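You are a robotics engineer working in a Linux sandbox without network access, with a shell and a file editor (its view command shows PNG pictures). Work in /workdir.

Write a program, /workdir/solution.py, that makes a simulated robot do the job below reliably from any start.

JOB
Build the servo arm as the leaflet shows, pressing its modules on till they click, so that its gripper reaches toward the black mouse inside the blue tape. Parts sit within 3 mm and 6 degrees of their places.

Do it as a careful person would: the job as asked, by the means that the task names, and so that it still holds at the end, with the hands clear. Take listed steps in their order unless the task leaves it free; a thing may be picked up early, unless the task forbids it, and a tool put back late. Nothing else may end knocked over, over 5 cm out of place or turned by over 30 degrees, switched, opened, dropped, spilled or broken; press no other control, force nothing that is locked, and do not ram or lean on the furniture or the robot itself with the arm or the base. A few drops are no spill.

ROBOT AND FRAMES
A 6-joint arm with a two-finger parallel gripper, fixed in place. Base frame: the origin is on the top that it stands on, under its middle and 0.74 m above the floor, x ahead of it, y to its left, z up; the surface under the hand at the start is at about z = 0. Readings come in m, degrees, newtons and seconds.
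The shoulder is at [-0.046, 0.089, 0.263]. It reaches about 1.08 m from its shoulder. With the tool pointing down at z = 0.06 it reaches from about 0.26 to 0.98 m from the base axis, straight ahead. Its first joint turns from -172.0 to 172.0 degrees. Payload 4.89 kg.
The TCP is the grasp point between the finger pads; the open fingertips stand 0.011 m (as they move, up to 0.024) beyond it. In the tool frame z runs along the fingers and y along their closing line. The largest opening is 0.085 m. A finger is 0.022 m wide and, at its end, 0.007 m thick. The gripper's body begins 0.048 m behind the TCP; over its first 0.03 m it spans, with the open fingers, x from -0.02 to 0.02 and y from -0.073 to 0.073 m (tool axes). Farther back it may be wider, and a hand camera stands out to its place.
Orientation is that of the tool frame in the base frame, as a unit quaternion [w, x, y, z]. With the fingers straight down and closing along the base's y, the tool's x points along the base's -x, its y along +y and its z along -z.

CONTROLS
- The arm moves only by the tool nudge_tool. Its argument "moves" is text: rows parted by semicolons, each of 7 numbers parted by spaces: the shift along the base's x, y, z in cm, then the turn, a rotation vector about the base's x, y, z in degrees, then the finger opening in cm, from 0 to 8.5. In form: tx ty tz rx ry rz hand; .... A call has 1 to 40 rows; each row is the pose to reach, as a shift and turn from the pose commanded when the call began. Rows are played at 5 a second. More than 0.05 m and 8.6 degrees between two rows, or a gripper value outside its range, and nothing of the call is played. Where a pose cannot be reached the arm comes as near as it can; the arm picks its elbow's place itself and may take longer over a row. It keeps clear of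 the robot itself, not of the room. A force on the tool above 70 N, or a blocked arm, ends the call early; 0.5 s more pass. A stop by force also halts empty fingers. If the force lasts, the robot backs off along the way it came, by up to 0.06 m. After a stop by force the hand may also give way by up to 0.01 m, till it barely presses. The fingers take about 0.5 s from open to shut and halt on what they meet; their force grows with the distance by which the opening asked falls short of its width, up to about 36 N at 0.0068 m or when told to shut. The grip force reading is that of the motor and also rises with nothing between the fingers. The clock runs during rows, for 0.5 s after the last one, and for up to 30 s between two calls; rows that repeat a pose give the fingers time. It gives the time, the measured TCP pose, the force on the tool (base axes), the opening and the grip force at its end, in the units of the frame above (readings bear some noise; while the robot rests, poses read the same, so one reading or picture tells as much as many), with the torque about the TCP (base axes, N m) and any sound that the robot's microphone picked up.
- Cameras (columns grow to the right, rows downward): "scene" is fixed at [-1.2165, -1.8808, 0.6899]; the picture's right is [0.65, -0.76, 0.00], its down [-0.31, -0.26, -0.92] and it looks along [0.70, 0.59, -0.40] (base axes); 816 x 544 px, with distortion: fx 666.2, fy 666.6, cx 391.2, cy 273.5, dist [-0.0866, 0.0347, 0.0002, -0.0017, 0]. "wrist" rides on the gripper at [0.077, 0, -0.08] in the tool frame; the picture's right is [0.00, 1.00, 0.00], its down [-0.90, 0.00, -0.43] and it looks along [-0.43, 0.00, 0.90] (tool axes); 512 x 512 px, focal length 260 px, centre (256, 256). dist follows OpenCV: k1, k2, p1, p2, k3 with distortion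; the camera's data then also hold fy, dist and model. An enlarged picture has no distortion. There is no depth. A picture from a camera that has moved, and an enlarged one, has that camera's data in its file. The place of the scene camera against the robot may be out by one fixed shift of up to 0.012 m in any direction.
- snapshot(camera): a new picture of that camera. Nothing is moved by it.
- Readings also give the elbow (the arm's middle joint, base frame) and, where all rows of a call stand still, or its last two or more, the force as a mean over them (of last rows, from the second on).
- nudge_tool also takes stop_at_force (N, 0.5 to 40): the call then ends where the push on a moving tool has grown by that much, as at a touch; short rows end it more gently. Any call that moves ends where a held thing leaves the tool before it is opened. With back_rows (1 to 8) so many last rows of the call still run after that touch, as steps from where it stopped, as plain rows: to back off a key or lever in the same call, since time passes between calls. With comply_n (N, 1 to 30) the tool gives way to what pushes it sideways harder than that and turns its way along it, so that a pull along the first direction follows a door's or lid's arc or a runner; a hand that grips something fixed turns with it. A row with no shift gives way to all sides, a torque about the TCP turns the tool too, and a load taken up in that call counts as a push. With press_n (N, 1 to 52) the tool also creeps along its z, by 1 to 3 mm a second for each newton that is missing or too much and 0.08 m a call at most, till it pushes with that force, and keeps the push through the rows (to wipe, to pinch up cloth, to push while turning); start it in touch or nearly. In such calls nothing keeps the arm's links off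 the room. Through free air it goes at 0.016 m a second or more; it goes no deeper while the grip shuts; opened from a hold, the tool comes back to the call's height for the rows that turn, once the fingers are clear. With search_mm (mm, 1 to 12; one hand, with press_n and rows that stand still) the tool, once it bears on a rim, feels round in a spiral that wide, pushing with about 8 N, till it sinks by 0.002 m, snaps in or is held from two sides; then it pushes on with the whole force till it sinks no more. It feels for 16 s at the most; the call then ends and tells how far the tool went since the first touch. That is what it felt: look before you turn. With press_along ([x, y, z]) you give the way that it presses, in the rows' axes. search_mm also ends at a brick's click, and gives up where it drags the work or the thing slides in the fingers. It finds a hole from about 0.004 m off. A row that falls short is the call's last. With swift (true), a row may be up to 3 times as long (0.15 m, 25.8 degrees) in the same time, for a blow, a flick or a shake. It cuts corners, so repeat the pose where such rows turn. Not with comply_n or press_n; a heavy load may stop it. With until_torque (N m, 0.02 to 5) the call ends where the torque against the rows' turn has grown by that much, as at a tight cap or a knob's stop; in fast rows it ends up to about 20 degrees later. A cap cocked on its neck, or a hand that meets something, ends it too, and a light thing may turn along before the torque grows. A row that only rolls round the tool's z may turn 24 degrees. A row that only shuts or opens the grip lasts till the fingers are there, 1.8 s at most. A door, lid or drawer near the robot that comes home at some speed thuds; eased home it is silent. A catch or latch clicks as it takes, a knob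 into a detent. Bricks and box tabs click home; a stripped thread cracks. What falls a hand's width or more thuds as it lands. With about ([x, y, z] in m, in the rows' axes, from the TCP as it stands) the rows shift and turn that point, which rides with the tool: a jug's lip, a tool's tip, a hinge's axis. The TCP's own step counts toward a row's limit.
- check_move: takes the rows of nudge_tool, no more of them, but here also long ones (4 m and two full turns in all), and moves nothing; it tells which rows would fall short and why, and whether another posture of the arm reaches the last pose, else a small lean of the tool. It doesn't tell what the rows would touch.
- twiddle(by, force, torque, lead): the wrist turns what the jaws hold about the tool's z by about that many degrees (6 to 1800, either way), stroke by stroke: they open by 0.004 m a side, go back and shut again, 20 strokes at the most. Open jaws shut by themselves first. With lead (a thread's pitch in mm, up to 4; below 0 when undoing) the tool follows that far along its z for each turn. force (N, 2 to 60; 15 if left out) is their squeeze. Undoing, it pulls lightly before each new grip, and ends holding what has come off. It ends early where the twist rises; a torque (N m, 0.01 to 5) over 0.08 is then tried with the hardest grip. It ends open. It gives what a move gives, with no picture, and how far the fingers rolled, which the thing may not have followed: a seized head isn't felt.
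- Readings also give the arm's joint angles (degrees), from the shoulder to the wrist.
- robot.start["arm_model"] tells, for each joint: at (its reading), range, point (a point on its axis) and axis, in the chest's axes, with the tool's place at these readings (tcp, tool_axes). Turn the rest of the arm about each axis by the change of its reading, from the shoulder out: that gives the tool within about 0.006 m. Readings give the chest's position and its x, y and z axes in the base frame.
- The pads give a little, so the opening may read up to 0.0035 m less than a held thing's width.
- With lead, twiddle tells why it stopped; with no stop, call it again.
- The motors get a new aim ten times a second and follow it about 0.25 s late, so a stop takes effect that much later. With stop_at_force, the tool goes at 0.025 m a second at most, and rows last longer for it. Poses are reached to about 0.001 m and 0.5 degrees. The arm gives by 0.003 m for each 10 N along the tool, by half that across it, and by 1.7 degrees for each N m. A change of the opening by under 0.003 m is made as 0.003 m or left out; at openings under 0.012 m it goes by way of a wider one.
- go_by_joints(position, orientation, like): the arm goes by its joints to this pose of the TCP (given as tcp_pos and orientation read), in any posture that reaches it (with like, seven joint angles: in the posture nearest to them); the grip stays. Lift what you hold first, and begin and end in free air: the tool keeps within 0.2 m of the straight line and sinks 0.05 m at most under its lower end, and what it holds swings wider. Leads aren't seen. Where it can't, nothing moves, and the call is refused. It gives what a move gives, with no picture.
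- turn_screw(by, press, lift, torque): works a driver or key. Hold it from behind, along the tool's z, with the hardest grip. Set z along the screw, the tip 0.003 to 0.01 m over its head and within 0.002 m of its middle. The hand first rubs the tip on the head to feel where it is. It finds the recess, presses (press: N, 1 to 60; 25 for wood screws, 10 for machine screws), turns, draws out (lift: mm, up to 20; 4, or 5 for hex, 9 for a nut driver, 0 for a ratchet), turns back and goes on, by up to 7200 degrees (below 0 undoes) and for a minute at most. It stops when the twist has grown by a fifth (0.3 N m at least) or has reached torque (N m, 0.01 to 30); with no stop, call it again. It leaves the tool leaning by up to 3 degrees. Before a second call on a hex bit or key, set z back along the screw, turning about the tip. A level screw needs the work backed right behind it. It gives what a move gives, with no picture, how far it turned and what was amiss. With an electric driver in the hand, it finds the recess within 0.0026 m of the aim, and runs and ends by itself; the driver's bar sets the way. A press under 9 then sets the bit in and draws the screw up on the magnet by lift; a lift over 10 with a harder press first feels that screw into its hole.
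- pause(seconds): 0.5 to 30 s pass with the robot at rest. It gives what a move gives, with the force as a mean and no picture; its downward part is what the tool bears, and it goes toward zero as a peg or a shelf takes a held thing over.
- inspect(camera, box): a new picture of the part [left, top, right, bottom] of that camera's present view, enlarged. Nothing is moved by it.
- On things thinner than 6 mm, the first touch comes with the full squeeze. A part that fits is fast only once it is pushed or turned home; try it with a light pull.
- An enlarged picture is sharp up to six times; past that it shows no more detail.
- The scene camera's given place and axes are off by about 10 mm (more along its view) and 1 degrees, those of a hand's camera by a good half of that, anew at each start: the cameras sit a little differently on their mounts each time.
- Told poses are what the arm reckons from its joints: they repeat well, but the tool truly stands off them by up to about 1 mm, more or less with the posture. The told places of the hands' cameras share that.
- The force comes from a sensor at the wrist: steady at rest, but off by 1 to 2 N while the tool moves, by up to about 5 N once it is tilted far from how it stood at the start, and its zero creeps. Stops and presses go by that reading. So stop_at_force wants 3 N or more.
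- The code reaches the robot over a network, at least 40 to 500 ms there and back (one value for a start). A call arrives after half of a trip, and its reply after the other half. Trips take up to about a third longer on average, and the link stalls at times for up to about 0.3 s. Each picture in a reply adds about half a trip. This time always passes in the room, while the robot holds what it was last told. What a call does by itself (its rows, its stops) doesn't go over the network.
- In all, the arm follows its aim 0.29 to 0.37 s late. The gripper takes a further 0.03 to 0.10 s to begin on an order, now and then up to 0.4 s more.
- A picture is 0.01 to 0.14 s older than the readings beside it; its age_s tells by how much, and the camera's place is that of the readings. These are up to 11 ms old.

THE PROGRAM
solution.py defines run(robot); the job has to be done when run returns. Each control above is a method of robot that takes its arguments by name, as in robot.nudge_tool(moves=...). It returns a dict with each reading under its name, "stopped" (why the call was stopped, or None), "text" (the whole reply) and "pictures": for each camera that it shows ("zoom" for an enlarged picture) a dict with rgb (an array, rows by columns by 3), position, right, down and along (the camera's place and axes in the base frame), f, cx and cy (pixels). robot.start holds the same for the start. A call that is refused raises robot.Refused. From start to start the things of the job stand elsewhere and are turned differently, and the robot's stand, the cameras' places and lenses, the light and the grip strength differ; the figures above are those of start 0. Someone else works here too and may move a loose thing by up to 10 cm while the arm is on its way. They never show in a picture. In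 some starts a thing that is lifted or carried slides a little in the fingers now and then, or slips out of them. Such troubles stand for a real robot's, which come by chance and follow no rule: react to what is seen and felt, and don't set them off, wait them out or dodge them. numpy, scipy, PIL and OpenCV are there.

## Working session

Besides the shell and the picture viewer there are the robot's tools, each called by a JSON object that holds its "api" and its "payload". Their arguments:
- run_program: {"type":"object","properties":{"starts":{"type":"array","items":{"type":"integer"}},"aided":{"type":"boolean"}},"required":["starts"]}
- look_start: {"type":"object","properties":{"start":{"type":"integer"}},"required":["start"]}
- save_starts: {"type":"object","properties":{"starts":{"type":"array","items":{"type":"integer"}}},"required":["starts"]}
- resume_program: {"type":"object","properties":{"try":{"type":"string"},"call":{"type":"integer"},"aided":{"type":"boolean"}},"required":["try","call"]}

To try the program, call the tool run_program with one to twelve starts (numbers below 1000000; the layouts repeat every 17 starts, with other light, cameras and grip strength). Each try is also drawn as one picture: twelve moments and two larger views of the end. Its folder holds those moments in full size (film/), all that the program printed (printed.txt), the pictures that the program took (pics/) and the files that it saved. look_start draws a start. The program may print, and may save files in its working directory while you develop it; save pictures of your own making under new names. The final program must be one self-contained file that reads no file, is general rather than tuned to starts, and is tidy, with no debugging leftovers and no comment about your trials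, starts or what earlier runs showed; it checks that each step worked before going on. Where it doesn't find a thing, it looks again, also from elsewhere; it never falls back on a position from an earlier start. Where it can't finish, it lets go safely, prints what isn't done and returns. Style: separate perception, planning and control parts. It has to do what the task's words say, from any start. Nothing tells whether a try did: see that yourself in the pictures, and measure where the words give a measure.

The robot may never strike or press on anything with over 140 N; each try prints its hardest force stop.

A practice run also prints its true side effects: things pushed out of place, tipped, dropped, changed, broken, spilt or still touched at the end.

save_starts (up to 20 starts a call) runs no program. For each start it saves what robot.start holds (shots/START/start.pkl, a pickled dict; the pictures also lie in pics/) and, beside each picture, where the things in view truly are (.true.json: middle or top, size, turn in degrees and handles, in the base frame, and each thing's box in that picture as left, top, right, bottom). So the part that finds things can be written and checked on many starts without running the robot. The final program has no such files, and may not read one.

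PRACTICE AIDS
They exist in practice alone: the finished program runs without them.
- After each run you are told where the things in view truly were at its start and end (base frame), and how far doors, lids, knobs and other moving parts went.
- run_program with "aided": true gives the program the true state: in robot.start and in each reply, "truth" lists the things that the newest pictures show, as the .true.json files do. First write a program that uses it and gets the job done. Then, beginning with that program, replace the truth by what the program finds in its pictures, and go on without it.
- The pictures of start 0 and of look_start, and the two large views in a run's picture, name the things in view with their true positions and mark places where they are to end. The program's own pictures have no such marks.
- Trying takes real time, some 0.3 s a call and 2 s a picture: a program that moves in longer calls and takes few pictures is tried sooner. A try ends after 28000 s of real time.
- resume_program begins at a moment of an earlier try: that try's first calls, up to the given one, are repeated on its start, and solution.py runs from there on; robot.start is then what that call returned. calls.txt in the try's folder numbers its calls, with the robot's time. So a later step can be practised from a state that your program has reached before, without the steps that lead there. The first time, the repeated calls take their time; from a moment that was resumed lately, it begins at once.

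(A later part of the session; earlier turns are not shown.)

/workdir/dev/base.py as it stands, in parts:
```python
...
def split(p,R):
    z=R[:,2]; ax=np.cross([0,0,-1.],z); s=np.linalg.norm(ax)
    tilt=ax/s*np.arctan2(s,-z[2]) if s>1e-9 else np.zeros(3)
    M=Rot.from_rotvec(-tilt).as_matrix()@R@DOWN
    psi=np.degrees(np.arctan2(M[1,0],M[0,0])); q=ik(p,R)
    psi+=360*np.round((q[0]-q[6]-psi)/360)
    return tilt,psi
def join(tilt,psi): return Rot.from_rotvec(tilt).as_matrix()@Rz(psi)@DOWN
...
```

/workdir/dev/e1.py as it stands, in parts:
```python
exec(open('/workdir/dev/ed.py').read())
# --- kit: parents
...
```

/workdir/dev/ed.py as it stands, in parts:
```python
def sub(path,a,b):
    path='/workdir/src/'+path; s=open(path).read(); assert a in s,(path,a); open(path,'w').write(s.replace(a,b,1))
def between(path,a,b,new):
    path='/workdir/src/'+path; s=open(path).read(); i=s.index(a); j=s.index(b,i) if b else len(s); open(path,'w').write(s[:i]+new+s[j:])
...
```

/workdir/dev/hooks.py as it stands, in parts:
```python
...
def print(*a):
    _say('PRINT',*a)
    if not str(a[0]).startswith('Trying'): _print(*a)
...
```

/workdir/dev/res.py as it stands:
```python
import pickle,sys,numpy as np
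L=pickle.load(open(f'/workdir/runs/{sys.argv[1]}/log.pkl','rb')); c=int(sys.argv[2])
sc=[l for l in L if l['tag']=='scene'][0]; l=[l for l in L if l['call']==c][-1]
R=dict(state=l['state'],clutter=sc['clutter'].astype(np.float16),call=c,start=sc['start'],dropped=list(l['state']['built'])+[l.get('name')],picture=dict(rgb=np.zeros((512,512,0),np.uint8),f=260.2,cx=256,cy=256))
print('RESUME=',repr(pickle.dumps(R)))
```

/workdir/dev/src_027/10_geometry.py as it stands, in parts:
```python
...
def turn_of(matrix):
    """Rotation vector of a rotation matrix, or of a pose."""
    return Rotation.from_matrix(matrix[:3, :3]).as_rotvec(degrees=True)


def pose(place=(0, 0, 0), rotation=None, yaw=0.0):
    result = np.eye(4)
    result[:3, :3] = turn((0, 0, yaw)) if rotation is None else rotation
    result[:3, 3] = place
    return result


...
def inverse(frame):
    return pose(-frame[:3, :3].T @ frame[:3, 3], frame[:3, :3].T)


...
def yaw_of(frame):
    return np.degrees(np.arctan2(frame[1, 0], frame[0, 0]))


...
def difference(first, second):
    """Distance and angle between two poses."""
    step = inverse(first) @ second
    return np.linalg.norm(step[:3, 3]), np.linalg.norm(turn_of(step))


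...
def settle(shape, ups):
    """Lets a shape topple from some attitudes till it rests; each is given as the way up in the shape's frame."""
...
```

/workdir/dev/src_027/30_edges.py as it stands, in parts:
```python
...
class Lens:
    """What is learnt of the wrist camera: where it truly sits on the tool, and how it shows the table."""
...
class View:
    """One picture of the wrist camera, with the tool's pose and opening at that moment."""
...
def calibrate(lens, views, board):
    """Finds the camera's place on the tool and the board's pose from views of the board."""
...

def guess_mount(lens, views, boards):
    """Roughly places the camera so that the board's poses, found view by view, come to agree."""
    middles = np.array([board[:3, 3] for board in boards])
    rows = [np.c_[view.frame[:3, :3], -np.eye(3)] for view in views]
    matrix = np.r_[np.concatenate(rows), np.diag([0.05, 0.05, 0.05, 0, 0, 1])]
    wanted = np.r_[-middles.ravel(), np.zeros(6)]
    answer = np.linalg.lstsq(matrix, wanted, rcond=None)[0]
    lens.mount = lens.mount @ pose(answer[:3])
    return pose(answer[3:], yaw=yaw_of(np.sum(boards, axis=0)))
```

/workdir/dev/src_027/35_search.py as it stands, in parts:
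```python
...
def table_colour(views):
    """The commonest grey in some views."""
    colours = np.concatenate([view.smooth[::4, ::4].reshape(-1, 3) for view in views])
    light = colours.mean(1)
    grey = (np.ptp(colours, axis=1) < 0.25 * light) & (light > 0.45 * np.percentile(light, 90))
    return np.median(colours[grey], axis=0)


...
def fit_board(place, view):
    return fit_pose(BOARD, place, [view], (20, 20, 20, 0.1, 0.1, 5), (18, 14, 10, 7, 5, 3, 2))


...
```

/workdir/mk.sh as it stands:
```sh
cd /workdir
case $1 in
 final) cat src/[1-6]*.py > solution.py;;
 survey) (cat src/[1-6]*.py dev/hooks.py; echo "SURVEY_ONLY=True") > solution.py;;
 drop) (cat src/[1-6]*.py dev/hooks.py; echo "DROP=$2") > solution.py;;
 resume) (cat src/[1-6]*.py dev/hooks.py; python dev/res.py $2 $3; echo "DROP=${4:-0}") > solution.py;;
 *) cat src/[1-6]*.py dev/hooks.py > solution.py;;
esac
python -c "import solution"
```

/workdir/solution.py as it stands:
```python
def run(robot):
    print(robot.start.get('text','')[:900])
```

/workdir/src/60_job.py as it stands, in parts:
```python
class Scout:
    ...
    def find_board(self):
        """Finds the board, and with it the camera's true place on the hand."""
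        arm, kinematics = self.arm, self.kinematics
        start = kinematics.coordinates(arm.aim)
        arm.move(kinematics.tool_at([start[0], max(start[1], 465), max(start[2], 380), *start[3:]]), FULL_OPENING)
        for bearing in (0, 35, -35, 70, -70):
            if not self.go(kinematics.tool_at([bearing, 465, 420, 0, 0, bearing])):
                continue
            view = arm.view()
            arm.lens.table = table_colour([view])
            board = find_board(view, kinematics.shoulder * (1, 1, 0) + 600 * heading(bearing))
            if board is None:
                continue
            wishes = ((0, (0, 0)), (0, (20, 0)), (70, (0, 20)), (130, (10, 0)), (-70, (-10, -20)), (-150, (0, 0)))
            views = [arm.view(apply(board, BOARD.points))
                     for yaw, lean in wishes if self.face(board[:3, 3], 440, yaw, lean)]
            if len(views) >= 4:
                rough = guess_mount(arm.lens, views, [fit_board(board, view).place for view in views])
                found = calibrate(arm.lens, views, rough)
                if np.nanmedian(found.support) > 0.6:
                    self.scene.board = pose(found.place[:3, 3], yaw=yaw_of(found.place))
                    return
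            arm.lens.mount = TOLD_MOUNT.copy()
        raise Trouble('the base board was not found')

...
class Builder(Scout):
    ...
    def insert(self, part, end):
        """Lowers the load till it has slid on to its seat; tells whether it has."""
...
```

```bash
cd /workdir && ls runs/038_start5000/pics | head -24; cat runs/038_start5000/pics/000_wrist.json; echo; cat start0/pics/000_wrist.json; echo; cat > dev/t31.py <<'E'
import sys,glob,json,os
import numpy as np
from PIL import Image
src=''.join(open(f).read() for f in sorted(glob.glob('/workdir/src/[1-6]*.py')))
exec(src)
np.set_printoptions(suppress=True,precision=2,linewidth=200)
def load(run,lens):
    out=[]
    for f in sorted(glob.glob(f'/workdir/runs/{run}/pics/*.json')):
        if 'scene' in f or os.path.basename(f).startswith('000'): continue
        d=json.load(open(f)); d['rgb']=np.array(Image.open(f[:-4]+'png').convert('RGB'))
        axes=Rotation.from_matrix(np.c_[d['right'],d['down'],d['along']]).as_matrix()
        told=pose(np.array(d['position'])*1000,axes)@inverse(TOLD_MOUNT)
        out.append((os.path.basename(f),View(d,told,85.2,lens)))
        if len(out)>=9: break
    return out
def calib(run,verbose=False):
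    lens=Lens(); V=load(run,lens)
    wide=[v for n,v in V if 'wrist' in n][0]
    lens.table=table_colour([wide])
    board=find_board(wide,np.array([-46+600,89,0.]))
    if board is None: return print(run,'no board')
    views=[]
    for n,v in V[1:]:
        if 'wrist' in n: break
        views.append(v)
    boards=[fit_board(board,v).place for v in views]
    rough=guess_mount(lens,views,boards); m0=lens.mount[:3,3].copy()
    found=calibrate(lens,views,rough)
    print(run,len(views),'rough z %.1f'%rough[2,3],m0,'->',found.place[:3,3],found.support,lens.mount[:3,3],turn_of(lens.mount[:3,:3]@TOLD_MOUNT[:3,:3].T))
    return lens,views,found
if __name__=='__main__':
    for r in sys.argv[1:]:
        lens,views,found=calib(r)
        for k in range(4):
            found=calibrate(lens,views,found.place); print('   again',found.place[:3,3],found.support,lens.mount[:3,3],turn_of(lens.mount[:3,:3]@TOLD_MOUNT[:3,:3].T))
E
python dev/t31.py 038_start5000 039_start5000
```

```text
000_scene.json
000_scene.png
000_wrist.json
000_wrist.png
005_wrist.json
005_wrist.png
009_zoom.json
009_zoom.png
012_zoom.json
012_zoom.png
016_zoom.json
016_zoom.png
019_zoom.json
019_zoom.png
024_zoom.json
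024_zoom.png
027_zoom.json
027_zoom.png
032_wrist.json
032_wrist.png
033_zoom.json
033_zoom.png
037_wrist.json
037_wrist.png
{"position": [0.3499, -0.2755, 0.3527], "right": [0.0003, 1.0, -0.0], "down": [0.9021, -0.0003, 0.4316], "along": [0.4315, -0.0002, -0.9021], "f": 260.2, "cx": 256.0, "cy": 256.0, "age_s": 0.053}
{"position": [0.2129, 0.4803, 0.365], "right": [0.0001, 1.0, -0.0009], "down": [0.9022, 0.0002, 0.4313], "along": [0.4313, -0.0009, -0.9022], "f": 260.2, "cx": 256.0, "cy": 256.0, "age_s": 0.03}
038_start5000 6 rough z -3.0 [ 84.63  -0.02 -82.99] -> [ 584.21 -342.48   -2.58] [0.95 0.97 0.92 0.95 0.46 0.92] [ 86.77  -2.42 -84.51] [-0.12  0.26 -0.16]
   again [ 583.7  -342.72    0.02] [0.95 0.98 0.92 0.95 0.95 0.92] [ 87.18  -1.94 -87.26] [-0.07  0.23  0.07]
   again [ 583.69 -342.71    0.09] [0.95 0.98 0.92 0.95 0.95 0.92] [ 87.18  -1.94 -87.32] [-0.07  0.23  0.07]
   again [ 583.69 -342.71    0.09] [0.95 0.98 0.92 0.95 0.95 0.92] [ 87.18  -1.94 -87.33] [-0.07  0.23  0.07]
   again [ 583.69 -342.71    0.09] [0.95 0.98 0.92 0.95 0.95 0.92] [ 87.18  -1.94 -87.33] [-0.07  0.23  0.07]
039_start5000 6 rough z -3.5 [ 86.54  -2.28 -82.55] -> [ 583.73 -342.71   -0.05] [0.95 0.98 0.92 0.95 0.95 0.92] [ 87.2   -1.87 -87.15] [-0.06  0.23  0.08]
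   again [ 583.73 -342.71    0.05] [0.95 0.98 0.92 0.95 0.95 0.92] [ 87.18  -1.86 -87.25] [-0.06  0.23  0.09]
   again [ 583.73 -342.71    0.05] [0.95 0.98 0.92 0.95 0.95 0.92] [ 87.18  -1.85 -87.25] [-0.06  0.23  0.09]
   again [ 583.73 -342.71    0.05] [0.95 0.98 0.92 0.95 0.95 0.92] [ 87.18  -1.85 -87.25] [-0.06  0.23  0.09]
   again [ 583.73 -342.71    0.05] [0.95 0.98 0.92 0.95 0.95 0.92] [ 87.18  -1.85 -87.25] [-0.06  0.23  0.09]
```

```bash
cd /workdir && nproc && cat > dev/t32.py <<'E'
import sys,glob,os,io,contextlib
sys.path.insert(0,'/workdir/dev')
from t31 import *
from multiprocessing import Pool
def job(r):
    try:
        with contextlib.redirect_stdout(io.StringIO()): res=calib(r)
        if res is None: return r+' none'
        lens,views,found=res; s=f'{r:18s} n{len(views)}'
        for k in range(4):
            s+=f' | z {found.place[2,3]:5.2f} min {np.nanmin(found.support):.2f}'
            found=calibrate(lens,views,found.place)
        return s+f' nan {np.isnan(found.support).sum()}'
    except Exception as e: return f'{r} {type(e).__name__} {e}'
if __name__=='__main__':
    cv2.setNumThreads(1)
    runs=[os.path.basename(r) for r in sorted(glob.glob('/workdir/runs/0[23]*')) if os.path.exists(r+'/pics/005_wrist.json') or len(glob.glob(r+'/pics/00[3-6]_wrist.json'))]
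    with Pool(os.cpu_count()) as p:
        for l in p.imap(job,runs): print(l,flush=True)
E
OMP_NUM_THREADS=1 OPENBLAS_NUM_THREADS=1 python dev/t32.py
```

```text
2
021_start0         n6 | z  0.55 min 0.89 | z  0.57 min 0.89 | z  0.57 min 0.89 | z  0.57 min 0.89 nan 0
021_start1         n6 | z  0.47 min 0.90 | z  0.44 min 0.91 | z  0.44 min 0.91 | z  0.44 min 0.91 nan 0
021_start2         n6 | z  1.05 min 0.83 | z  1.08 min 0.83 | z  1.08 min 0.83 | z  1.08 min 0.83 nan 0
021_start3         n6 | z  0.21 min 0.86 | z  0.21 min 0.86 | z  0.21 min 0.86 | z  0.21 min 0.86 nan 0
022_start2         n6 | z  1.12 min 0.84 | z  1.15 min 0.84 | z  1.16 min 0.84 | z  1.16 min 0.84 nan 0
022_start3         n6 | z  0.13 min 0.85 | z  0.14 min 0.85 | z  0.14 min 0.85 | z  0.14 min 0.85 nan 0
022_start4         n6 | z -0.08 min 0.84 | z -0.08 min 0.84 | z -0.08 min 0.84 | z -0.08 min 0.84 nan 0
022_start6         n6 | z  0.62 min 0.83 | z  0.63 min 0.83 | z  0.63 min 0.83 | z  0.63 min 0.83 nan 0
022_start7         n6 | z  0.60 min 0.90 | z  0.62 min 0.90 | z  0.62 min 0.90 | z  0.62 min 0.90 nan 0
022_start8         n6 | z  0.63 min 0.82 | z  0.65 min 0.82 | z  0.65 min 0.82 | z  0.65 min 0.82 nan 0
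023_start11        n6 | z  0.93 min 0.83 | z  0.95 min 0.82 | z  0.96 min 0.83 | z  0.96 min 0.83 nan 0
023_start12        n6 | z  0.02 min 0.93 | z  0.01 min 0.92 | z  0.01 min 0.92 | z  0.01 min 0.92 nan 0
023_start13        n6 | z  0.97 min 0.88 | z  0.99 min 0.88 | z  1.00 min 0.88 | z  1.00 min 0.88 nan 0
023_start14        n6 | z  1.04 min 0.82 | z  1.07 min 0.82 | z  1.07 min 0.82 | z  1.07 min 0.82 nan 0
023_start15        n6 | z  0.51 min 0.85 | z  0.53 min 0.85 | z  0.53 min 0.85 | z  0.53 min 0.85 nan 0
023_start16        n6 | z -0.09 min 0.91 | z -0.09 min 0.91 | z -0.10 min 0.91 | z -0.10 min 0.91 nan 0
023_start9         n6 | z  0.25 min 0.88 | z  0.27 min 0.88 | z  0.27 min 0.88 | z  0.27 min 0.88 nan 0
024_start10        n6 | z  0.47 min 0.87 | z  0.49 min 0.87 | z  0.50 min 0.87 | z  0.50 min 0.87 nan 0
024_start11        n6 | z  0.84 min 0.82 | z  0.87 min 0.82 | z  0.87 min 0.82 | z  0.87 min 0.82 nan 0
024_start12        n6 | z -0.03 min 0.91 | z -0.03 min 0.91 | z -0.03 min 0.91 | z -0.03 min 0.92 nan 0
024_start5         n6 | z  0.95 min 0.87 | z  0.98 min 0.87 | z  0.98 min 0.87 | z  0.98 min 0.87 nan 0
025_start17        n6 | z  0.56 min 0.90 | z  0.57 min 0.90 | z  0.57 min 0.90 | z  0.57 min 0.90 nan 0
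025_start19        n6 | z  0.42 min 0.85 | z  0.43 min 0.85 | z  0.43 min 0.85 | z  0.43 min 0.85 nan 0
025_start21        n6 | z -0.28 min 0.83 | z -0.29 min 0.83 | z -0.29 min 0.83 | z -0.29 min 0.83 nan 0
025_start23        n6 | z  0.52 min 0.83 | z  0.53 min 0.83 | z  0.54 min 0.83 | z  0.54 min 0.83 nan 0
026_start23        n6 | z  0.44 min 0.80 | z  0.45 min 0.80 | z  0.45 min 0.80 | z  0.46 min 0.80 nan 0
026_start25        n6 | z  1.22 min 0.85 | z  1.24 min 0.85 | z  1.24 min 0.85 | z  1.24 min 0.85 nan 0
026_start28        n6 | z  0.29 min 0.86 | z  0.29 min 0.86 | z  0.29 min 0.86 | z  0.29 min 0.86 nan 0
027_start102       n6 | z  0.48 min 0.84 | z  0.49 min 0.84 | z  0.49 min 0.84 | z  0.49 min 0.84 nan 0
027_start103       n6 | z  1.20 min 0.87 | z  1.22 min 0.87 | z  1.23 min 0.87 | z  1.23 min 0.87 nan 0
027_start104       n6 | z  0.47 min 0.90 | z  0.49 min 0.90 | z  0.49 min 0.90 | z  0.49 min 0.90 nan 0
027_start105       n6 | z  0.01 min 0.84 | z  0.01 min 0.84 | z  0.01 min 0.83 | z  0.01 min 0.83 nan 0
027_start106       n6 | z  0.37 min 0.84 | z  0.37 min 0.84 | z  0.37 min 0.84 | z  0.37 min 0.84 nan 0
027_start107       n6 | z  0.57 min 0.82 | z  0.59 min 0.82 | z  0.59 min 0.82 | z  0.59 min 0.82 nan 0
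028_start108       n6 | z  0.59 min 0.85 | z  0.60 min 0.85 | z  0.60 min 0.85 | z  0.60 min 0.85 nan 0
028_start109       n6 | z -0.25 min 0.89 | z -0.24 min 0.89 | z -0.24 min 0.89 | z -0.24 min 0.89 nan 0
028_start110       n6 | z  0.82 min 0.81 | z  0.77 min 0.81 | z  0.77 min 0.81 | z  0.77 min 0.81 nan 0
028_start111       n6 | z  0.48 min 0.89 | z  0.49 min 0.89 | z  0.49 min 0.89 | z  0.49 min 0.89 nan 0
028_start112       n6 | z  0.64 min 0.81 | z  0.67 min 0.81 | z  0.67 min 0.81 | z  0.67 min 0.81 nan 0
028_start113       n6 | z  0.35 min 0.84 | z  0.36 min 0.84 | z  0.36 min 0.84 | z  0.36 min 0.84 nan 0
029_start114       n6 | z  0.46 min 0.81 | z  0.47 min 0.81 | z  0.47 min 0.81 | z  0.47 min 0.81 nan 0
029_start115       n6 | z  0.05 min 0.89 | z  0.05 min 0.90 | z  0.05 min 0.90 | z  0.05 min 0.90 nan 0
029_start116       n6 | z  0.64 min 0.85 | z  0.66 min 0.85 | z  0.66 min 0.85 | z  0.66 min 0.85 nan 0
029_start117       n6 | z  0.40 min 0.81 | z  0.41 min 0.81 | z  0.40 min 0.81 | z  0.41 min 0.81 nan 0
029_start118       n6 | z  0.71 min 0.89 | z  0.74 min 0.89 | z  0.74 min 0.89 | z  0.74 min 0.89 nan 0
029_start2040      n6 | z  0.49 min 0.88 | z  0.50 min 0.88 | z  0.50 min 0.88 | z  0.50 min 0.88 nan 0
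030_start120988    n6 | z  0.05 min 0.85 | z  0.04 min 0.85 | z  0.04 min 0.85 | z  0.04 min 0.85 nan 0
030_start254321    n6 | z  0.06 min 0.85 | z  0.06 min 0.85 | z  0.06 min 0.85 | z  0.06 min 0.85 nan 0
030_start31007     n6 | z  0.31 min 0.82 | z  0.33 min 0.82 | z  0.33 min 0.82 | z  0.33 min 0.82 nan 0
030_start333333    n6 | z -0.05 min 0.83 | z -0.05 min 0.83 | z -0.04 min 0.83 | z -0.04 min 0.83 nan 0
030_start415926    n6 | z  1.17 min 0.88 | z  1.20 min 0.88 | z  1.20 min 0.88 | z  1.20 min 0.88 nan 0
030_start48211     n6 | z  0.10 min 0.92 | z  0.10 min 0.92 | z  0.10 min 0.92 | z  0.10 min 0.92 nan 0
030_start535897    n6 | z  0.36 min 0.90 | z  0.37 min 0.90 | z  0.38 min 0.90 | z  0.38 min 0.90 nan 0
030_start602214    n6 | z  0.15 min 0.80 | z  0.16 min 0.80 | z  0.17 min 0.80 | z  0.17 min 0.80 nan 0
030_start718281    n6 | z  1.11 min 0.81 | z  1.14 min 0.81 | z  1.14 min 0.81 | z  1.14 min 0.81 nan 0
030_start77345     n6 | z  0.29 min 0.80 | z  0.31 min 0.80 | z  0.31 min 0.80 | z  0.31 min 0.80 nan 0
030_start866025    n6 | z  0.81 min 0.84 | z  0.83 min 0.84 | z  0.83 min 0.84 | z  0.83 min 0.84 nan 0
030_start999331    n6 | z  0.52 min 0.85 | z  0.55 min 0.84 | z  0.55 min 0.84 | z  0.55 min 0.84 nan 0
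031_start254321    n6 | z  0.09 min 0.85 | z  0.10 min 0.85 | z  0.10 min 0.85 | z  0.10 min 0.85 nan 0
032_start254321    n6 | z  0.08 min 0.84 | z  0.08 min 0.84 | z  0.08 min 0.84 | z  0.08 min 0.84 nan 0
036_start30        n6 | z  0.43 min 0.86 | z  0.43 min 0.86 | z  0.43 min 0.86 | z  0.43 min 0.86 nan 0
036_start40        n6 | z  0.21 min 0.93 | z  0.22 min 0.93 | z  0.22 min 0.93 | z  0.22 min 0.93 nan 0
037_start40        n6 | z  0.11 min 0.92 | z  0.11 min 0.92 | z  0.11 min 0.92 | z  0.12 min 0.92 nan 0
038_start5000      n6 | z -2.58 min 0.46 | z  0.02 min 0.92 | z  0.09 min 0.92 | z  0.09 min 0.92 nan 0
038_start5001      n6 | z  0.16 min 0.88 | z  0.17 min 0.88 | z  0.17 min 0.88 | z  0.17 min 0.88 nan 0
038_start5002      n6 | z  0.36 min 0.83 | z  0.38 min 0.83 | z  0.38 min 0.83 | z  0.38 min 0.83 nan 0
038_start5003      n6 | z  0.40 min 0.86 | z  0.41 min 0.86 | z  0.41 min 0.86 | z  0.41 min 0.86 nan 0
038_start5004      n6 | z  0.17 min 0.91 | z  0.17 min 0.91 | z  0.17 min 0.91 | z  0.18 min 0.91 nan 0
038_start5005      n6 | z -2.17 min 0.93 | z -2.20 min 0.93 | z -2.20 min 0.93 | z -2.20 min 0.93 nan 0
038_start5006      n6 | z  0.70 min 0.81 | z  0.72 min 0.81 | z  0.72 min 0.81 | z  0.72 min 0.81 nan 0
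038_start5007      n6 | z -0.16 min 0.91 | z -0.17 min 0.91 | z -0.17 min 0.91 | z -0.17 min 0.91 nan 0
038_start5008      n6 | z  0.31 min 0.85 | z  0.33 min 0.84 | z  0.33 min 0.84 | z  0.33 min 0.84 nan 0
039_start5000      n6 | z -0.05 min 0.92 | z  0.05 min 0.92 | z  0.05 min 0.92 | z  0.05 min 0.92 nan 0
```

```bash
cd /workdir && python dev/t31.py 038_start5005 038_start5007; for r in 038_start5005 038_start5007; do echo $r; cat runs/$r/pics/000_wrist.json; echo; python - $r <<'E'
import json,sys,glob
r=sys.argv[1]
L=[l.split() for l in open(f'runs/{r}/calls.txt') if l[0].isdigit()]
s=''.join({'nudge_tool':'n','inspect':'I','check_move':'c','snapshot':'S'}[l[3]] for l in L)
for i in range(0,len(s),100): print(i+int(L[0][0]),s[i:i+100])
F=sorted(glob.glob(f'runs/{r}/pics/*zoom.json'))
for f in F[:6]+F[20:48]:
    d=json.load(open(f)); print(f[-14:-10],d['position'],[round(x,2) for x in d['along']],round(d['f']),d['age_s'])
E
done
```

```text
038_start5005 6 rough z -0.5 [ 73.37   0.37 -72.55] -> [ 582.2  -344.26   -2.17] [0.96 0.98 0.93 0.97 0.95 0.93] [ 73.31  -1.76 -70.89] [-0.28  0.04 -0.  ]
   again [ 582.19 -344.27   -2.2 ] [0.96 0.98 0.93 0.97 0.94 0.93] [ 73.32  -1.61 -70.86] [-0.26  0.04  0.03]
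   again [ 582.18 -344.27   -2.2 ] [0.96 0.98 0.93 0.97 0.94 0.93] [ 73.33  -1.57 -70.86] [-0.26  0.03  0.05]
   again [ 582.18 -344.27   -2.2 ] [0.96 0.98 0.93 0.97 0.94 0.93] [ 73.33  -1.55 -70.86] [-0.25  0.03  0.05]
   again [ 582.18 -344.27   -2.2 ] [0.96 0.98 0.93 0.97 0.94 0.93] [ 73.33  -1.55 -70.86] [-0.25  0.04  0.05]
038_start5007 6 rough z -0.0 [ 72.41  -0.38 -72.29] -> [ 582.61 -341.68   -0.16] [0.96 0.98 0.91 0.95 0.96 0.93] [ 73.83  -3.37 -72.18] [-0.37 -0.18  0.65]
   again [ 582.61 -341.69   -0.17] [0.96 0.98 0.91 0.95 0.96 0.93] [ 73.81  -3.37 -72.17] [-0.37 -0.17  0.66]
   again [ 582.61 -341.69   -0.17] [0.96 0.98 0.91 0.95 0.96 0.93] [ 73.81  -3.36 -72.17] [-0.37 -0.17  0.66]
   again [ 582.61 -341.69   -0.17] [0.96 0.98 0.91 0.95 0.96 0.93] [ 73.81  -3.36 -72.17] [-0.37 -0.17  0.67]
   again [ 582.61 -341.69   -0.17] [0.96 0.98 0.91 0.95 0.96 0.93] [ 73.81  -3.36 -72.17] [-0.37 -0.17  0.66]
038_start5005
{"position": [0.3616, 0.0645, 0.3871], "right": [0.0026, 1.0, -0.0048], "down": [0.9027, -0.0003, 0.4301], "along": [0.4301, -0.0054, -0.9027], "f": 260.2, "cx": 256.0, "cy": 256.0, "age_s": 0.087}
1 ncnScnIcnIcnIcnIcnIcnIcnSIcnSIcnSIcnSIcnSIcnSIcnSIcnSIcnSIcnSIcnSIcnSIcnSIcnSIcnSIcnInnnIncnInnnnnIc
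101 nInnnIncnInnnnnIcnInnnnnncnIcnIcnIcnInnnIncnInnnnnnnnnnnnncnInnnIncnInnnnnnnnnnncnInnnIncnInnnIcnInn
201 nIncnInnnnnnnnnnnnnnncnInnnIncnInnnnnnnnnnnnnnncnInnnIncnInnnIcnnInnnIncnInnnnnnnnnnnnnnncnInnnIncnI
301 nnnIcnInnnIncnInnnIcnnIcnInnnIncnInnnIcnInnnIncnInnnIcnInnnIncnInnnnnnnnnnnnnnncnInnnIncnInnnnnnnnnn
401 nnnncnInnnIncnInnnnnnnnnnnnnnncnInnnIncnInnnnnnnnnnnnncnInnnIncnIcnInnnnnnnnnnnnnncnInnnIncnIcnInnnn
501 nnnnnnnnncnInnnIncnInnnnnnnnncnIcnIcnIcnIcn
/009 [0.5794, -0.3467, 0.4504] [0.36, -0.24, -0.9] 464 0.087
/012 [0.4488, -0.2592, 0.4433] [0.59, -0.4, -0.7] 497 0.083
/016 [0.4925, -0.4765, 0.4437] [0.5, 0.49, -0.71] 514 0.1
/020 [0.5156, -0.304, 0.449] [0.08, 0.34, -0.94] 452 0.103
/025 [0.7327, -0.2587, 0.4411] [-0.38, -0.58, -0.72] 512 0.083
/029 [0.5796, -0.3462, 0.4516] [-0.43, 0.03, -0.9] 458 0.103
/102 [0.6076, -0.6414, 0.4671] [0.48, 0.1, -0.87] 490 0.075
/106 [0.5212, -0.2271, 0.1748] [-0.18, 0.39, -0.9] 945 0.075
/111 [0.5213, -0.2246, 0.1149] [-0.18, 0.39, -0.9] 788 0.078
/116 [0.4899, -0.3206, 0.1757] [0.31, -0.3, -0.9] 628 0.094
/123 [0.4828, -0.3121, 0.187] [0.34, -0.34, -0.88] 958 0.084
/126 [0.5581, -0.1485, 0.1628] [0.4, -0.16, -0.9] 562 0.101
/131 [0.5576, -0.1476, 0.1031] [0.4, -0.15, -0.9] 469 0.094
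/135 [0.4958, -0.2079, 0.1515] [0.3, -0.3, -0.9] 434 0.087
/142 [0.5, -0.2112, 0.1812] [0.28, -0.28, -0.92] 567 0.104
/146 [0.5164, -0.1333, 0.1653] [0.11, 0.41, -0.9] 1306 0.09
/156 [0.4782, -0.0469, 0.3458] [0.03, -0.43, -0.9] 419 0.077
/159 [0.5236, -0.178, 0.3416] [-0.08, -0.08, -0.99] 452 0.093
/163 [0.5545, 0.0696, 0.3388] [-0.16, -0.69, -0.7] 412 0.1
/166 [0.567, -0.1525, 0.1648] [0.11, 0.42, -0.9] 1306 0.083
/171 [0.5693, -0.152, 0.1049] [0.11, 0.42, -0.9] 1066 0.093
/175 [0.4345, -0.373, 0.1671] [0.3, 0.3, -0.9] 748 0.093
/193 [0.3942, -0.0299, 0.1594] [0.22, -0.37, -0.9] 740 0.079
/198 [0.3935, -0.0274, 0.1005] [0.22, -0.37, -0.9] 574 0.093
/202 [0.5494, -0.4877, 0.1618] [0.3, 0.3, -0.9] 574 0.092
/218 [0.8554, -0.5849, 0.1681] [-0.39, 0.18, -0.9] 906 0.102
/222 [0.8555, -0.584, 0.108] [-0.39, 0.19, -0.9] 611 0.105
/226 [0.7959, -0.5326, 0.1339] [-0.38, 0.21, -0.9] 537 0.095
/231 [0.7955, -0.5322, 0.1687] [-0.37, 0.21, -0.9] 906 0.105
/234 [0.7778, -0.433, 0.1897] [-0.22, -0.37, -0.9] 958 0.082
/238 [0.7758, -0.4316, 0.1295] [-0.21, -0.38, -0.9] 788 0.078
/243 [0.5981, -0.42, 0.2022] [0.31, 0.3, -0.9] 788 0.101
/262 [0.5468, -0.6547, 0.1588] [0.19, 0.39, -0.9] 849 0.101
/266 [0.5468, -0.6509, 0.0994] [0.2, 0.38, -0.9] 673 0.081
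038_start5007
{"position": [0.5168, 0.1069, 0.3338], "right": [-0.0013, 1.0, 0.0004], "down": [0.9033, 0.0009, 0.4289], "along": [0.4289, 0.0008, -0.9033], "f": 260.2, "cx": 256.0, "cy": 256.0, "age_s": 0.026}
1 ncnScnIcnIcnIcnIcnIcnIcnSIcnSIcnSIcnSIcnSIcnSIcnSIcnSIcnSIcnSIcnSIcnSIcnSIcnSIcnSIcnInnnIncnInnnnIcn
101 InnnIncnInnnnnIcnInnnIncnInnnnnnnnnncnInnnIncnInnnnnnnnnnnnncnInnnIncnInnnnnnnnnnnnnnncnInnnIncnInnn
201 nnnnnnnnnnnncnInnnIncnInnnIcnInnnIncnInnnnnnnnnnnnnncnInnnIncnInnnIcnInnnIncnInnnIcnnInnnIncnInnnIcn
301 InnnIncnInnnIcnInnnIncnInnnIcnInnnIncnInnnnnnnnnnnnncnInnnIncnInnnnnnnnnnnncnInnnIncnInnnnnnnnnnnnnc
401 nInnnIncnInnnnnnnnnnnnncnInnnIncnIcnInnnnnnnnnnnnncnInnnIncnIcnInnnnnnnnnncnInnnIncnInnnnnnnnnnnnncn
501 IcnIcnIcnIcn
/009 [0.581, -0.3409, 0.4496] [0.37, -0.24, -0.9] 468 0.02
/012 [0.4502, -0.2549, 0.4427] [0.59, -0.39, -0.71] 495 0.028
/016 [0.4954, -0.4714, 0.4417] [0.5, 0.5, -0.71] 514 0.035
/019 [0.5167, -0.2985, 0.4481] [0.08, 0.34, -0.94] 453 0.023
/023 [0.734, -0.252, 0.44] [-0.37, -0.58, -0.72] 514 0.048
/026 [0.5814, -0.3409, 0.4501] [-0.43, 0.02, -0.9] 456 0.028
/095 [0.6073, -0.6387, 0.4671] [0.48, 0.1, -0.87] 490 0.031
/099 [0.4479, 0.0196, 0.1764] [0.23, -0.36, -0.9] 945 0.031
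/104 [0.4486, 0.0195, 0.1154] [0.23, -0.37, -0.9] 788 0.043
/109 [0.4915, -0.3173, 0.1771] [0.3, -0.31, -0.9] 628 0.033
/115 [0.4915, -0.3179, 0.1921] [0.3, -0.3, -0.9] 938 0.049
/118 [0.5509, -0.1053, 0.1646] [0.29, -0.32, -0.9] 567 0.031
/123 [0.5517, -0.1055, 0.1049] [0.28, -0.32, -0.9] 474 0.046
/127 [0.4966, -0.2051, 0.1531] [0.3, -0.31, -0.9] 435 0.051
/134 [0.4983, -0.2078, 0.1815] [0.29, -0.29, -0.91] 569 0.037
/138 [0.4604, -0.0382, 0.1663] [0.11, 0.41, -0.9] 1306 0.024
/142 [0.4606, -0.0388, 0.1064] [0.11, 0.42, -0.9] 1074 0.039
/147 [0.4341, -0.3696, 0.1686] [0.31, 0.3, -0.9] 748 0.046
/162 [0.3379, -0.0949, 0.1618] [0.38, -0.19, -0.91] 748 0.028
/166 [0.3389, -0.0942, 0.1017] [0.38, -0.2, -0.9] 577 0.039
/171 [0.5495, -0.4844, 0.1635] [0.3, 0.3, -0.9] 577 0.029
/189 [0.6946, -0.5935, 0.1906] [-0.43, -0.05, -0.9] 1049 0.018
/193 [0.6948, -0.5948, 0.1309] [-0.42, -0.05, -0.9] 788 0.05
/197 [0.5991, -0.3079, 0.2023] [0.3, -0.31, -0.9] 617 0.03
/217 [0.6291, -0.5974, 0.1615] [0.4, 0.15, -0.9] 860 0.047
/222 [0.6299, -0.5973, 0.1022] [0.41, 0.15, -0.9] 687 0.032
/226 [0.6216, -0.4365, 0.2008] [0.21, 0.37, -0.9] 603 0.034
/246 [0.7162, -0.5578, 0.1475] [0.25, -0.6, -0.76] 919 0.029
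/250 [0.7228, -0.5723, 0.0903] [0.25, -0.6, -0.76] 687 0.037
/254 [0.617, -0.5096, 0.1166] [0.32, -0.56, -0.76] 550 0.032
/258 [0.6087, -0.4969, 0.1483] [0.33, -0.56, -0.76] 919 0.05
/262 [0.6245, -0.5239, 0.188] [0.21, -0.37, -0.9] 1017 0.04
/266 [0.6249, -0.5243, 0.1288] [0.21, -0.37, -0.9] 838 0.038
/270 [0.6061, -0.3161, 0.2402] [0.31, -0.3, -0.9] 666 0.03
```

```bash
cd /workdir && cat dev/ed.py && cp -r src dev/src_038 && python - <<'E'
exec(open('dev/ed.py').read())
sub(E,'''def guess_mount(lens, views, boards):''','''def settle(lens, views, board):
    """Calibrates again till the result stands still, and then without the views that do not bear it out."""
    for _ in range(8):
        found = calibrate(lens, views, board)
        fitting = [view for view, share in zip(views, found.support) if share > 0.6]
        if difference(board, found.place)[0] < 0.15:
            if len(fitting) == len(views) or len(fitting) < 4:
                return found.place if len(fitting) >= 4 else None
            views = fitting
        board = found.place
    return None


def guess_mount(lens, views, boards):''')
sub(J,'''                found = calibrate(arm.lens, views, rough)
                if np.nanmedian(found.support) > 0.6:
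                    self.scene.board = pose(found.place[:3, 3], yaw=yaw_of(found.place))
                    return''','''                board = settle(arm.lens, views, rough)
                if board is not None:
                    self.scene.board = pose(board[:3, 3], yaw=yaw_of(board))
                    return''')
E
sh mk.sh
```

```text
def sub(path,a,b):
    path='/workdir/src/'+path; s=open(path).read(); assert a in s,(path,a); open(path,'w').write(s.replace(a,b,1))
def between(path,a,b,new):
    path='/workdir/src/'+path; s=open(path).read(); i=s.index(a); j=s.index(b,i) if b else len(s); open(path,'w').write(s[:i]+new+s[j:])
G,K,E,S,V,P,C,J='10_geometry.py','20_kit.py','30_edges.py','35_search.py','37_survey.py','40_planning.py','50_control.py','60_job.py'
```

{"api": "run_program", "payload": {"starts": [5005], "aided": true}}

```text
start 5005: the program ran to its end; ended at 6 s after 4 calls; force stops 0; side effects: none; picture: runs/043_start5005/film.png
truly, at the start (base frame, m): arm battery middle [0.489, -0.156, 0.013], turned 115.0 degrees; black mouse middle [0.626, -0.173, 0.016], turned -21.0 degrees; servo controller middle [0.434, -0.094, 0.012], turned -150.0 degrees; red stop button middle [0.537, -0.057, 0.013], turned 13.0 degrees; base servo middle [0.795, -0.557, 0.024], turned 155.0 degrees; turntable middle [0.581, -0.584, 0.012], turned 2.0 degrees; shoulder servo middle [0.959, -0.428, 0.024], turned 71.0 degrees; upper arm link middle [0.875, -0.421, 0.039], turned -140.0 degrees; blue elbow servo middle [0.911, -0.601, 0.024], turned 67.0 degrees; forearm tube middle [0.777, -0.34, 0.013], turned -31.0 degrees; counterweight middle [0.729, -0.746, 0.008], turned -131.0 degrees; wrist servo middle [0.388, -0.014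, 0.033], turned -112.0 degrees; small gripper middle [0.294, -0.301, 0.06], turned -112.0 degrees; white camera middle [0.525, -0.499, 0.013], turned -16.0 degrees; green terminal block middle [0.32, 0.041, 0.011], turned -45.0 degrees; green terminal block middle [0.299, 0.097, 0.011], turned -45.0 degrees
truly, at the end (base frame, m): arm battery middle [0.489, -0.156, 0.013], turned 115.0 degrees; black mouse middle [0.626, -0.173, 0.016], turned -21.0 degrees; servo controller middle [0.434, -0.094, 0.012], turned -150.0 degrees; red stop button middle [0.537, -0.057, 0.013], turned 13.0 degrees; base servo middle [0.795, -0.557, 0.024], turned 155.0 degrees; turntable middle [0.581, -0.584, 0.012], turned 2.0 degrees; shoulder servo middle [0.959, -0.428, 0.024], turned 71.0 degrees; upper arm link middle [0.875, -0.421, 0.039], turned -140.0 degrees; blue elbow servo middle [0.911, -0.601, 0.024], turned 67.0 degrees; forearm tube middle [0.777, -0.34, 0.013], turned -31.0 degrees; counterweight middle [0.729, -0.746, 0.008], turned -131.0 degrees; wrist servo middle [0.388, -0.014, 0.033], turned -112.0 degrees; small gripper middle [0.294, -0.301, 0.06], turned -112.0 degrees; white camera middle [0.525, -0.499, 0.013], turned -16.0 degrees; arm leaflet middle [0.8, -0.115, 0.133], turned -46.0 degrees
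Stopped: settle() missing 1 required positional argument: 'board'.
Not built in: battery, mouse, stop button, controller, base servo, turntable, shoulder servo, upper arm link, elbow servo, forearm, counterweight, wrist servo, gripper, camera
drops 0 slips 0 other retries 0
```

```bash
cd /workdir && grep -n "settle" src/*.py && python - <<'E'
exec(open('dev/ed.py').read())
between(E,'def settle(lens','def guess_mount','''def calibrate_fully(lens, views, board):
    """Calibrates till the result stands still and all views bear it out; the board's pose, or None.

    Views that never come to agree are left out, as long as four remain.
    """
    for _ in range(10):
        found = calibrate(lens, views, board)
        steady, board = difference(board, found.place)[0] < 0.15, found.place
        agreeing = [view for view, share in zip(views, found.support) if share > 0.6]
        if steady and len(agreeing) == len(views):
            return board
        if steady and len(agreeing) < 4:
            break
        views = agreeing if steady else views
    return None


''')
sub(J,'board = settle(arm.lens','board = calibrate_fully(arm.lens')
E
sh mk.sh; python - <<'E'
import re,collections,glob
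names=collections.Counter(re.findall(r'^(?:def|class) (\w+)',''.join(open(f).read() for f in sorted(glob.glob('/workdir/src/*.py'))),re.M))
print([n for n,c in names.items() if c>1])
E
```

```text
src/10_geometry.py:229:def settle(shape, ups):
src/10_geometry.py:257:    ends = settle(shape, directions(600))
src/10_geometry.py:267:    ends = settle(shape, ups)
src/30_edges.py:252:def settle(lens, views, board):
src/60_job.py:59:                board = settle(arm.lens, views, rough)
[]
```

{"api": "run_program", "payload": {"starts": [5005], "aided": true}}

```text
start 5005: the program ran to its end; ended at 1090 s after 539 calls; force stops 0; side effects: none; picture: runs/044_start5005/film.png
truly, at the start (base frame, m): arm battery middle [0.489, -0.156, 0.013], turned 115.0 degrees; black mouse middle [0.626, -0.173, 0.016], turned -21.0 degrees; servo controller middle [0.434, -0.094, 0.012], turned -150.0 degrees; red stop button middle [0.537, -0.057, 0.013], turned 13.0 degrees; base servo middle [0.795, -0.557, 0.024], turned 155.0 degrees; turntable middle [0.581, -0.584, 0.012], turned 2.0 degrees; shoulder servo middle [0.959, -0.428, 0.024], turned 71.0 degrees; upper arm link middle [0.875, -0.421, 0.039], turned -140.0 degrees; blue elbow servo middle [0.911, -0.601, 0.024], turned 67.0 degrees; forearm tube middle [0.777, -0.34, 0.013], turned -31.0 degrees; counterweight middle [0.729, -0.746, 0.008], turned -131.0 degrees; wrist servo middle [0.388, -0.014, 0.033], turned -112.0 degrees; small gripper middle [0.294, -0.301, 0.06], turned -112.0 degrees; white camera middle [0.525, -0.499, 0.013], turned -16.0 degrees; green terminal block middle [0.32, 0.041, 0.011], turned -45.0 degrees; green terminal block middle [0.299, 0.097,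 0.011], turned -45.0 degrees
truly, at the end (base frame, m): arm battery middle [0.546, -0.374, 0.029], turned -45.0 degrees; black mouse middle [0.549, -0.26, 0.03], turned -46.0 degrees; servo controller middle [0.604, -0.433, 0.029], turned -46.0 degrees; red stop button middle [0.489, -0.317, 0.03], turned -45.0 degrees; base servo middle [0.654, -0.365, 0.04], turned -45.0 degrees; turntable middle [0.661, -0.372, 0.066], turned -45.0 degrees; shoulder servo middle [0.666, -0.378, 0.091], turned -45.0 degrees; upper arm link middle [0.661, -0.372, 0.144], turned 135.0 degrees; blue elbow servo middle [0.666, -0.377, 0.197], turned -45.0 degrees; forearm tube middle [0.633, -0.344, 0.223], turned -45.0 degrees; counterweight middle [0.682, -0.393, 0.234], turned -45.0 degrees; wrist servo middle [0.564, -0.277, 0.215], turned -45.0 degrees; small gripper middle [0.547, -0.259, 0.162], turned -45.0 degrees; white camera middle [0.565, -0.276, 0.251], turned -45.0 degrees; arm base board middle [0.583, -0.344, 0.019], turned -45.0 degrees
The servo arm is built.
drops 0 slips 0 other retries 0
```

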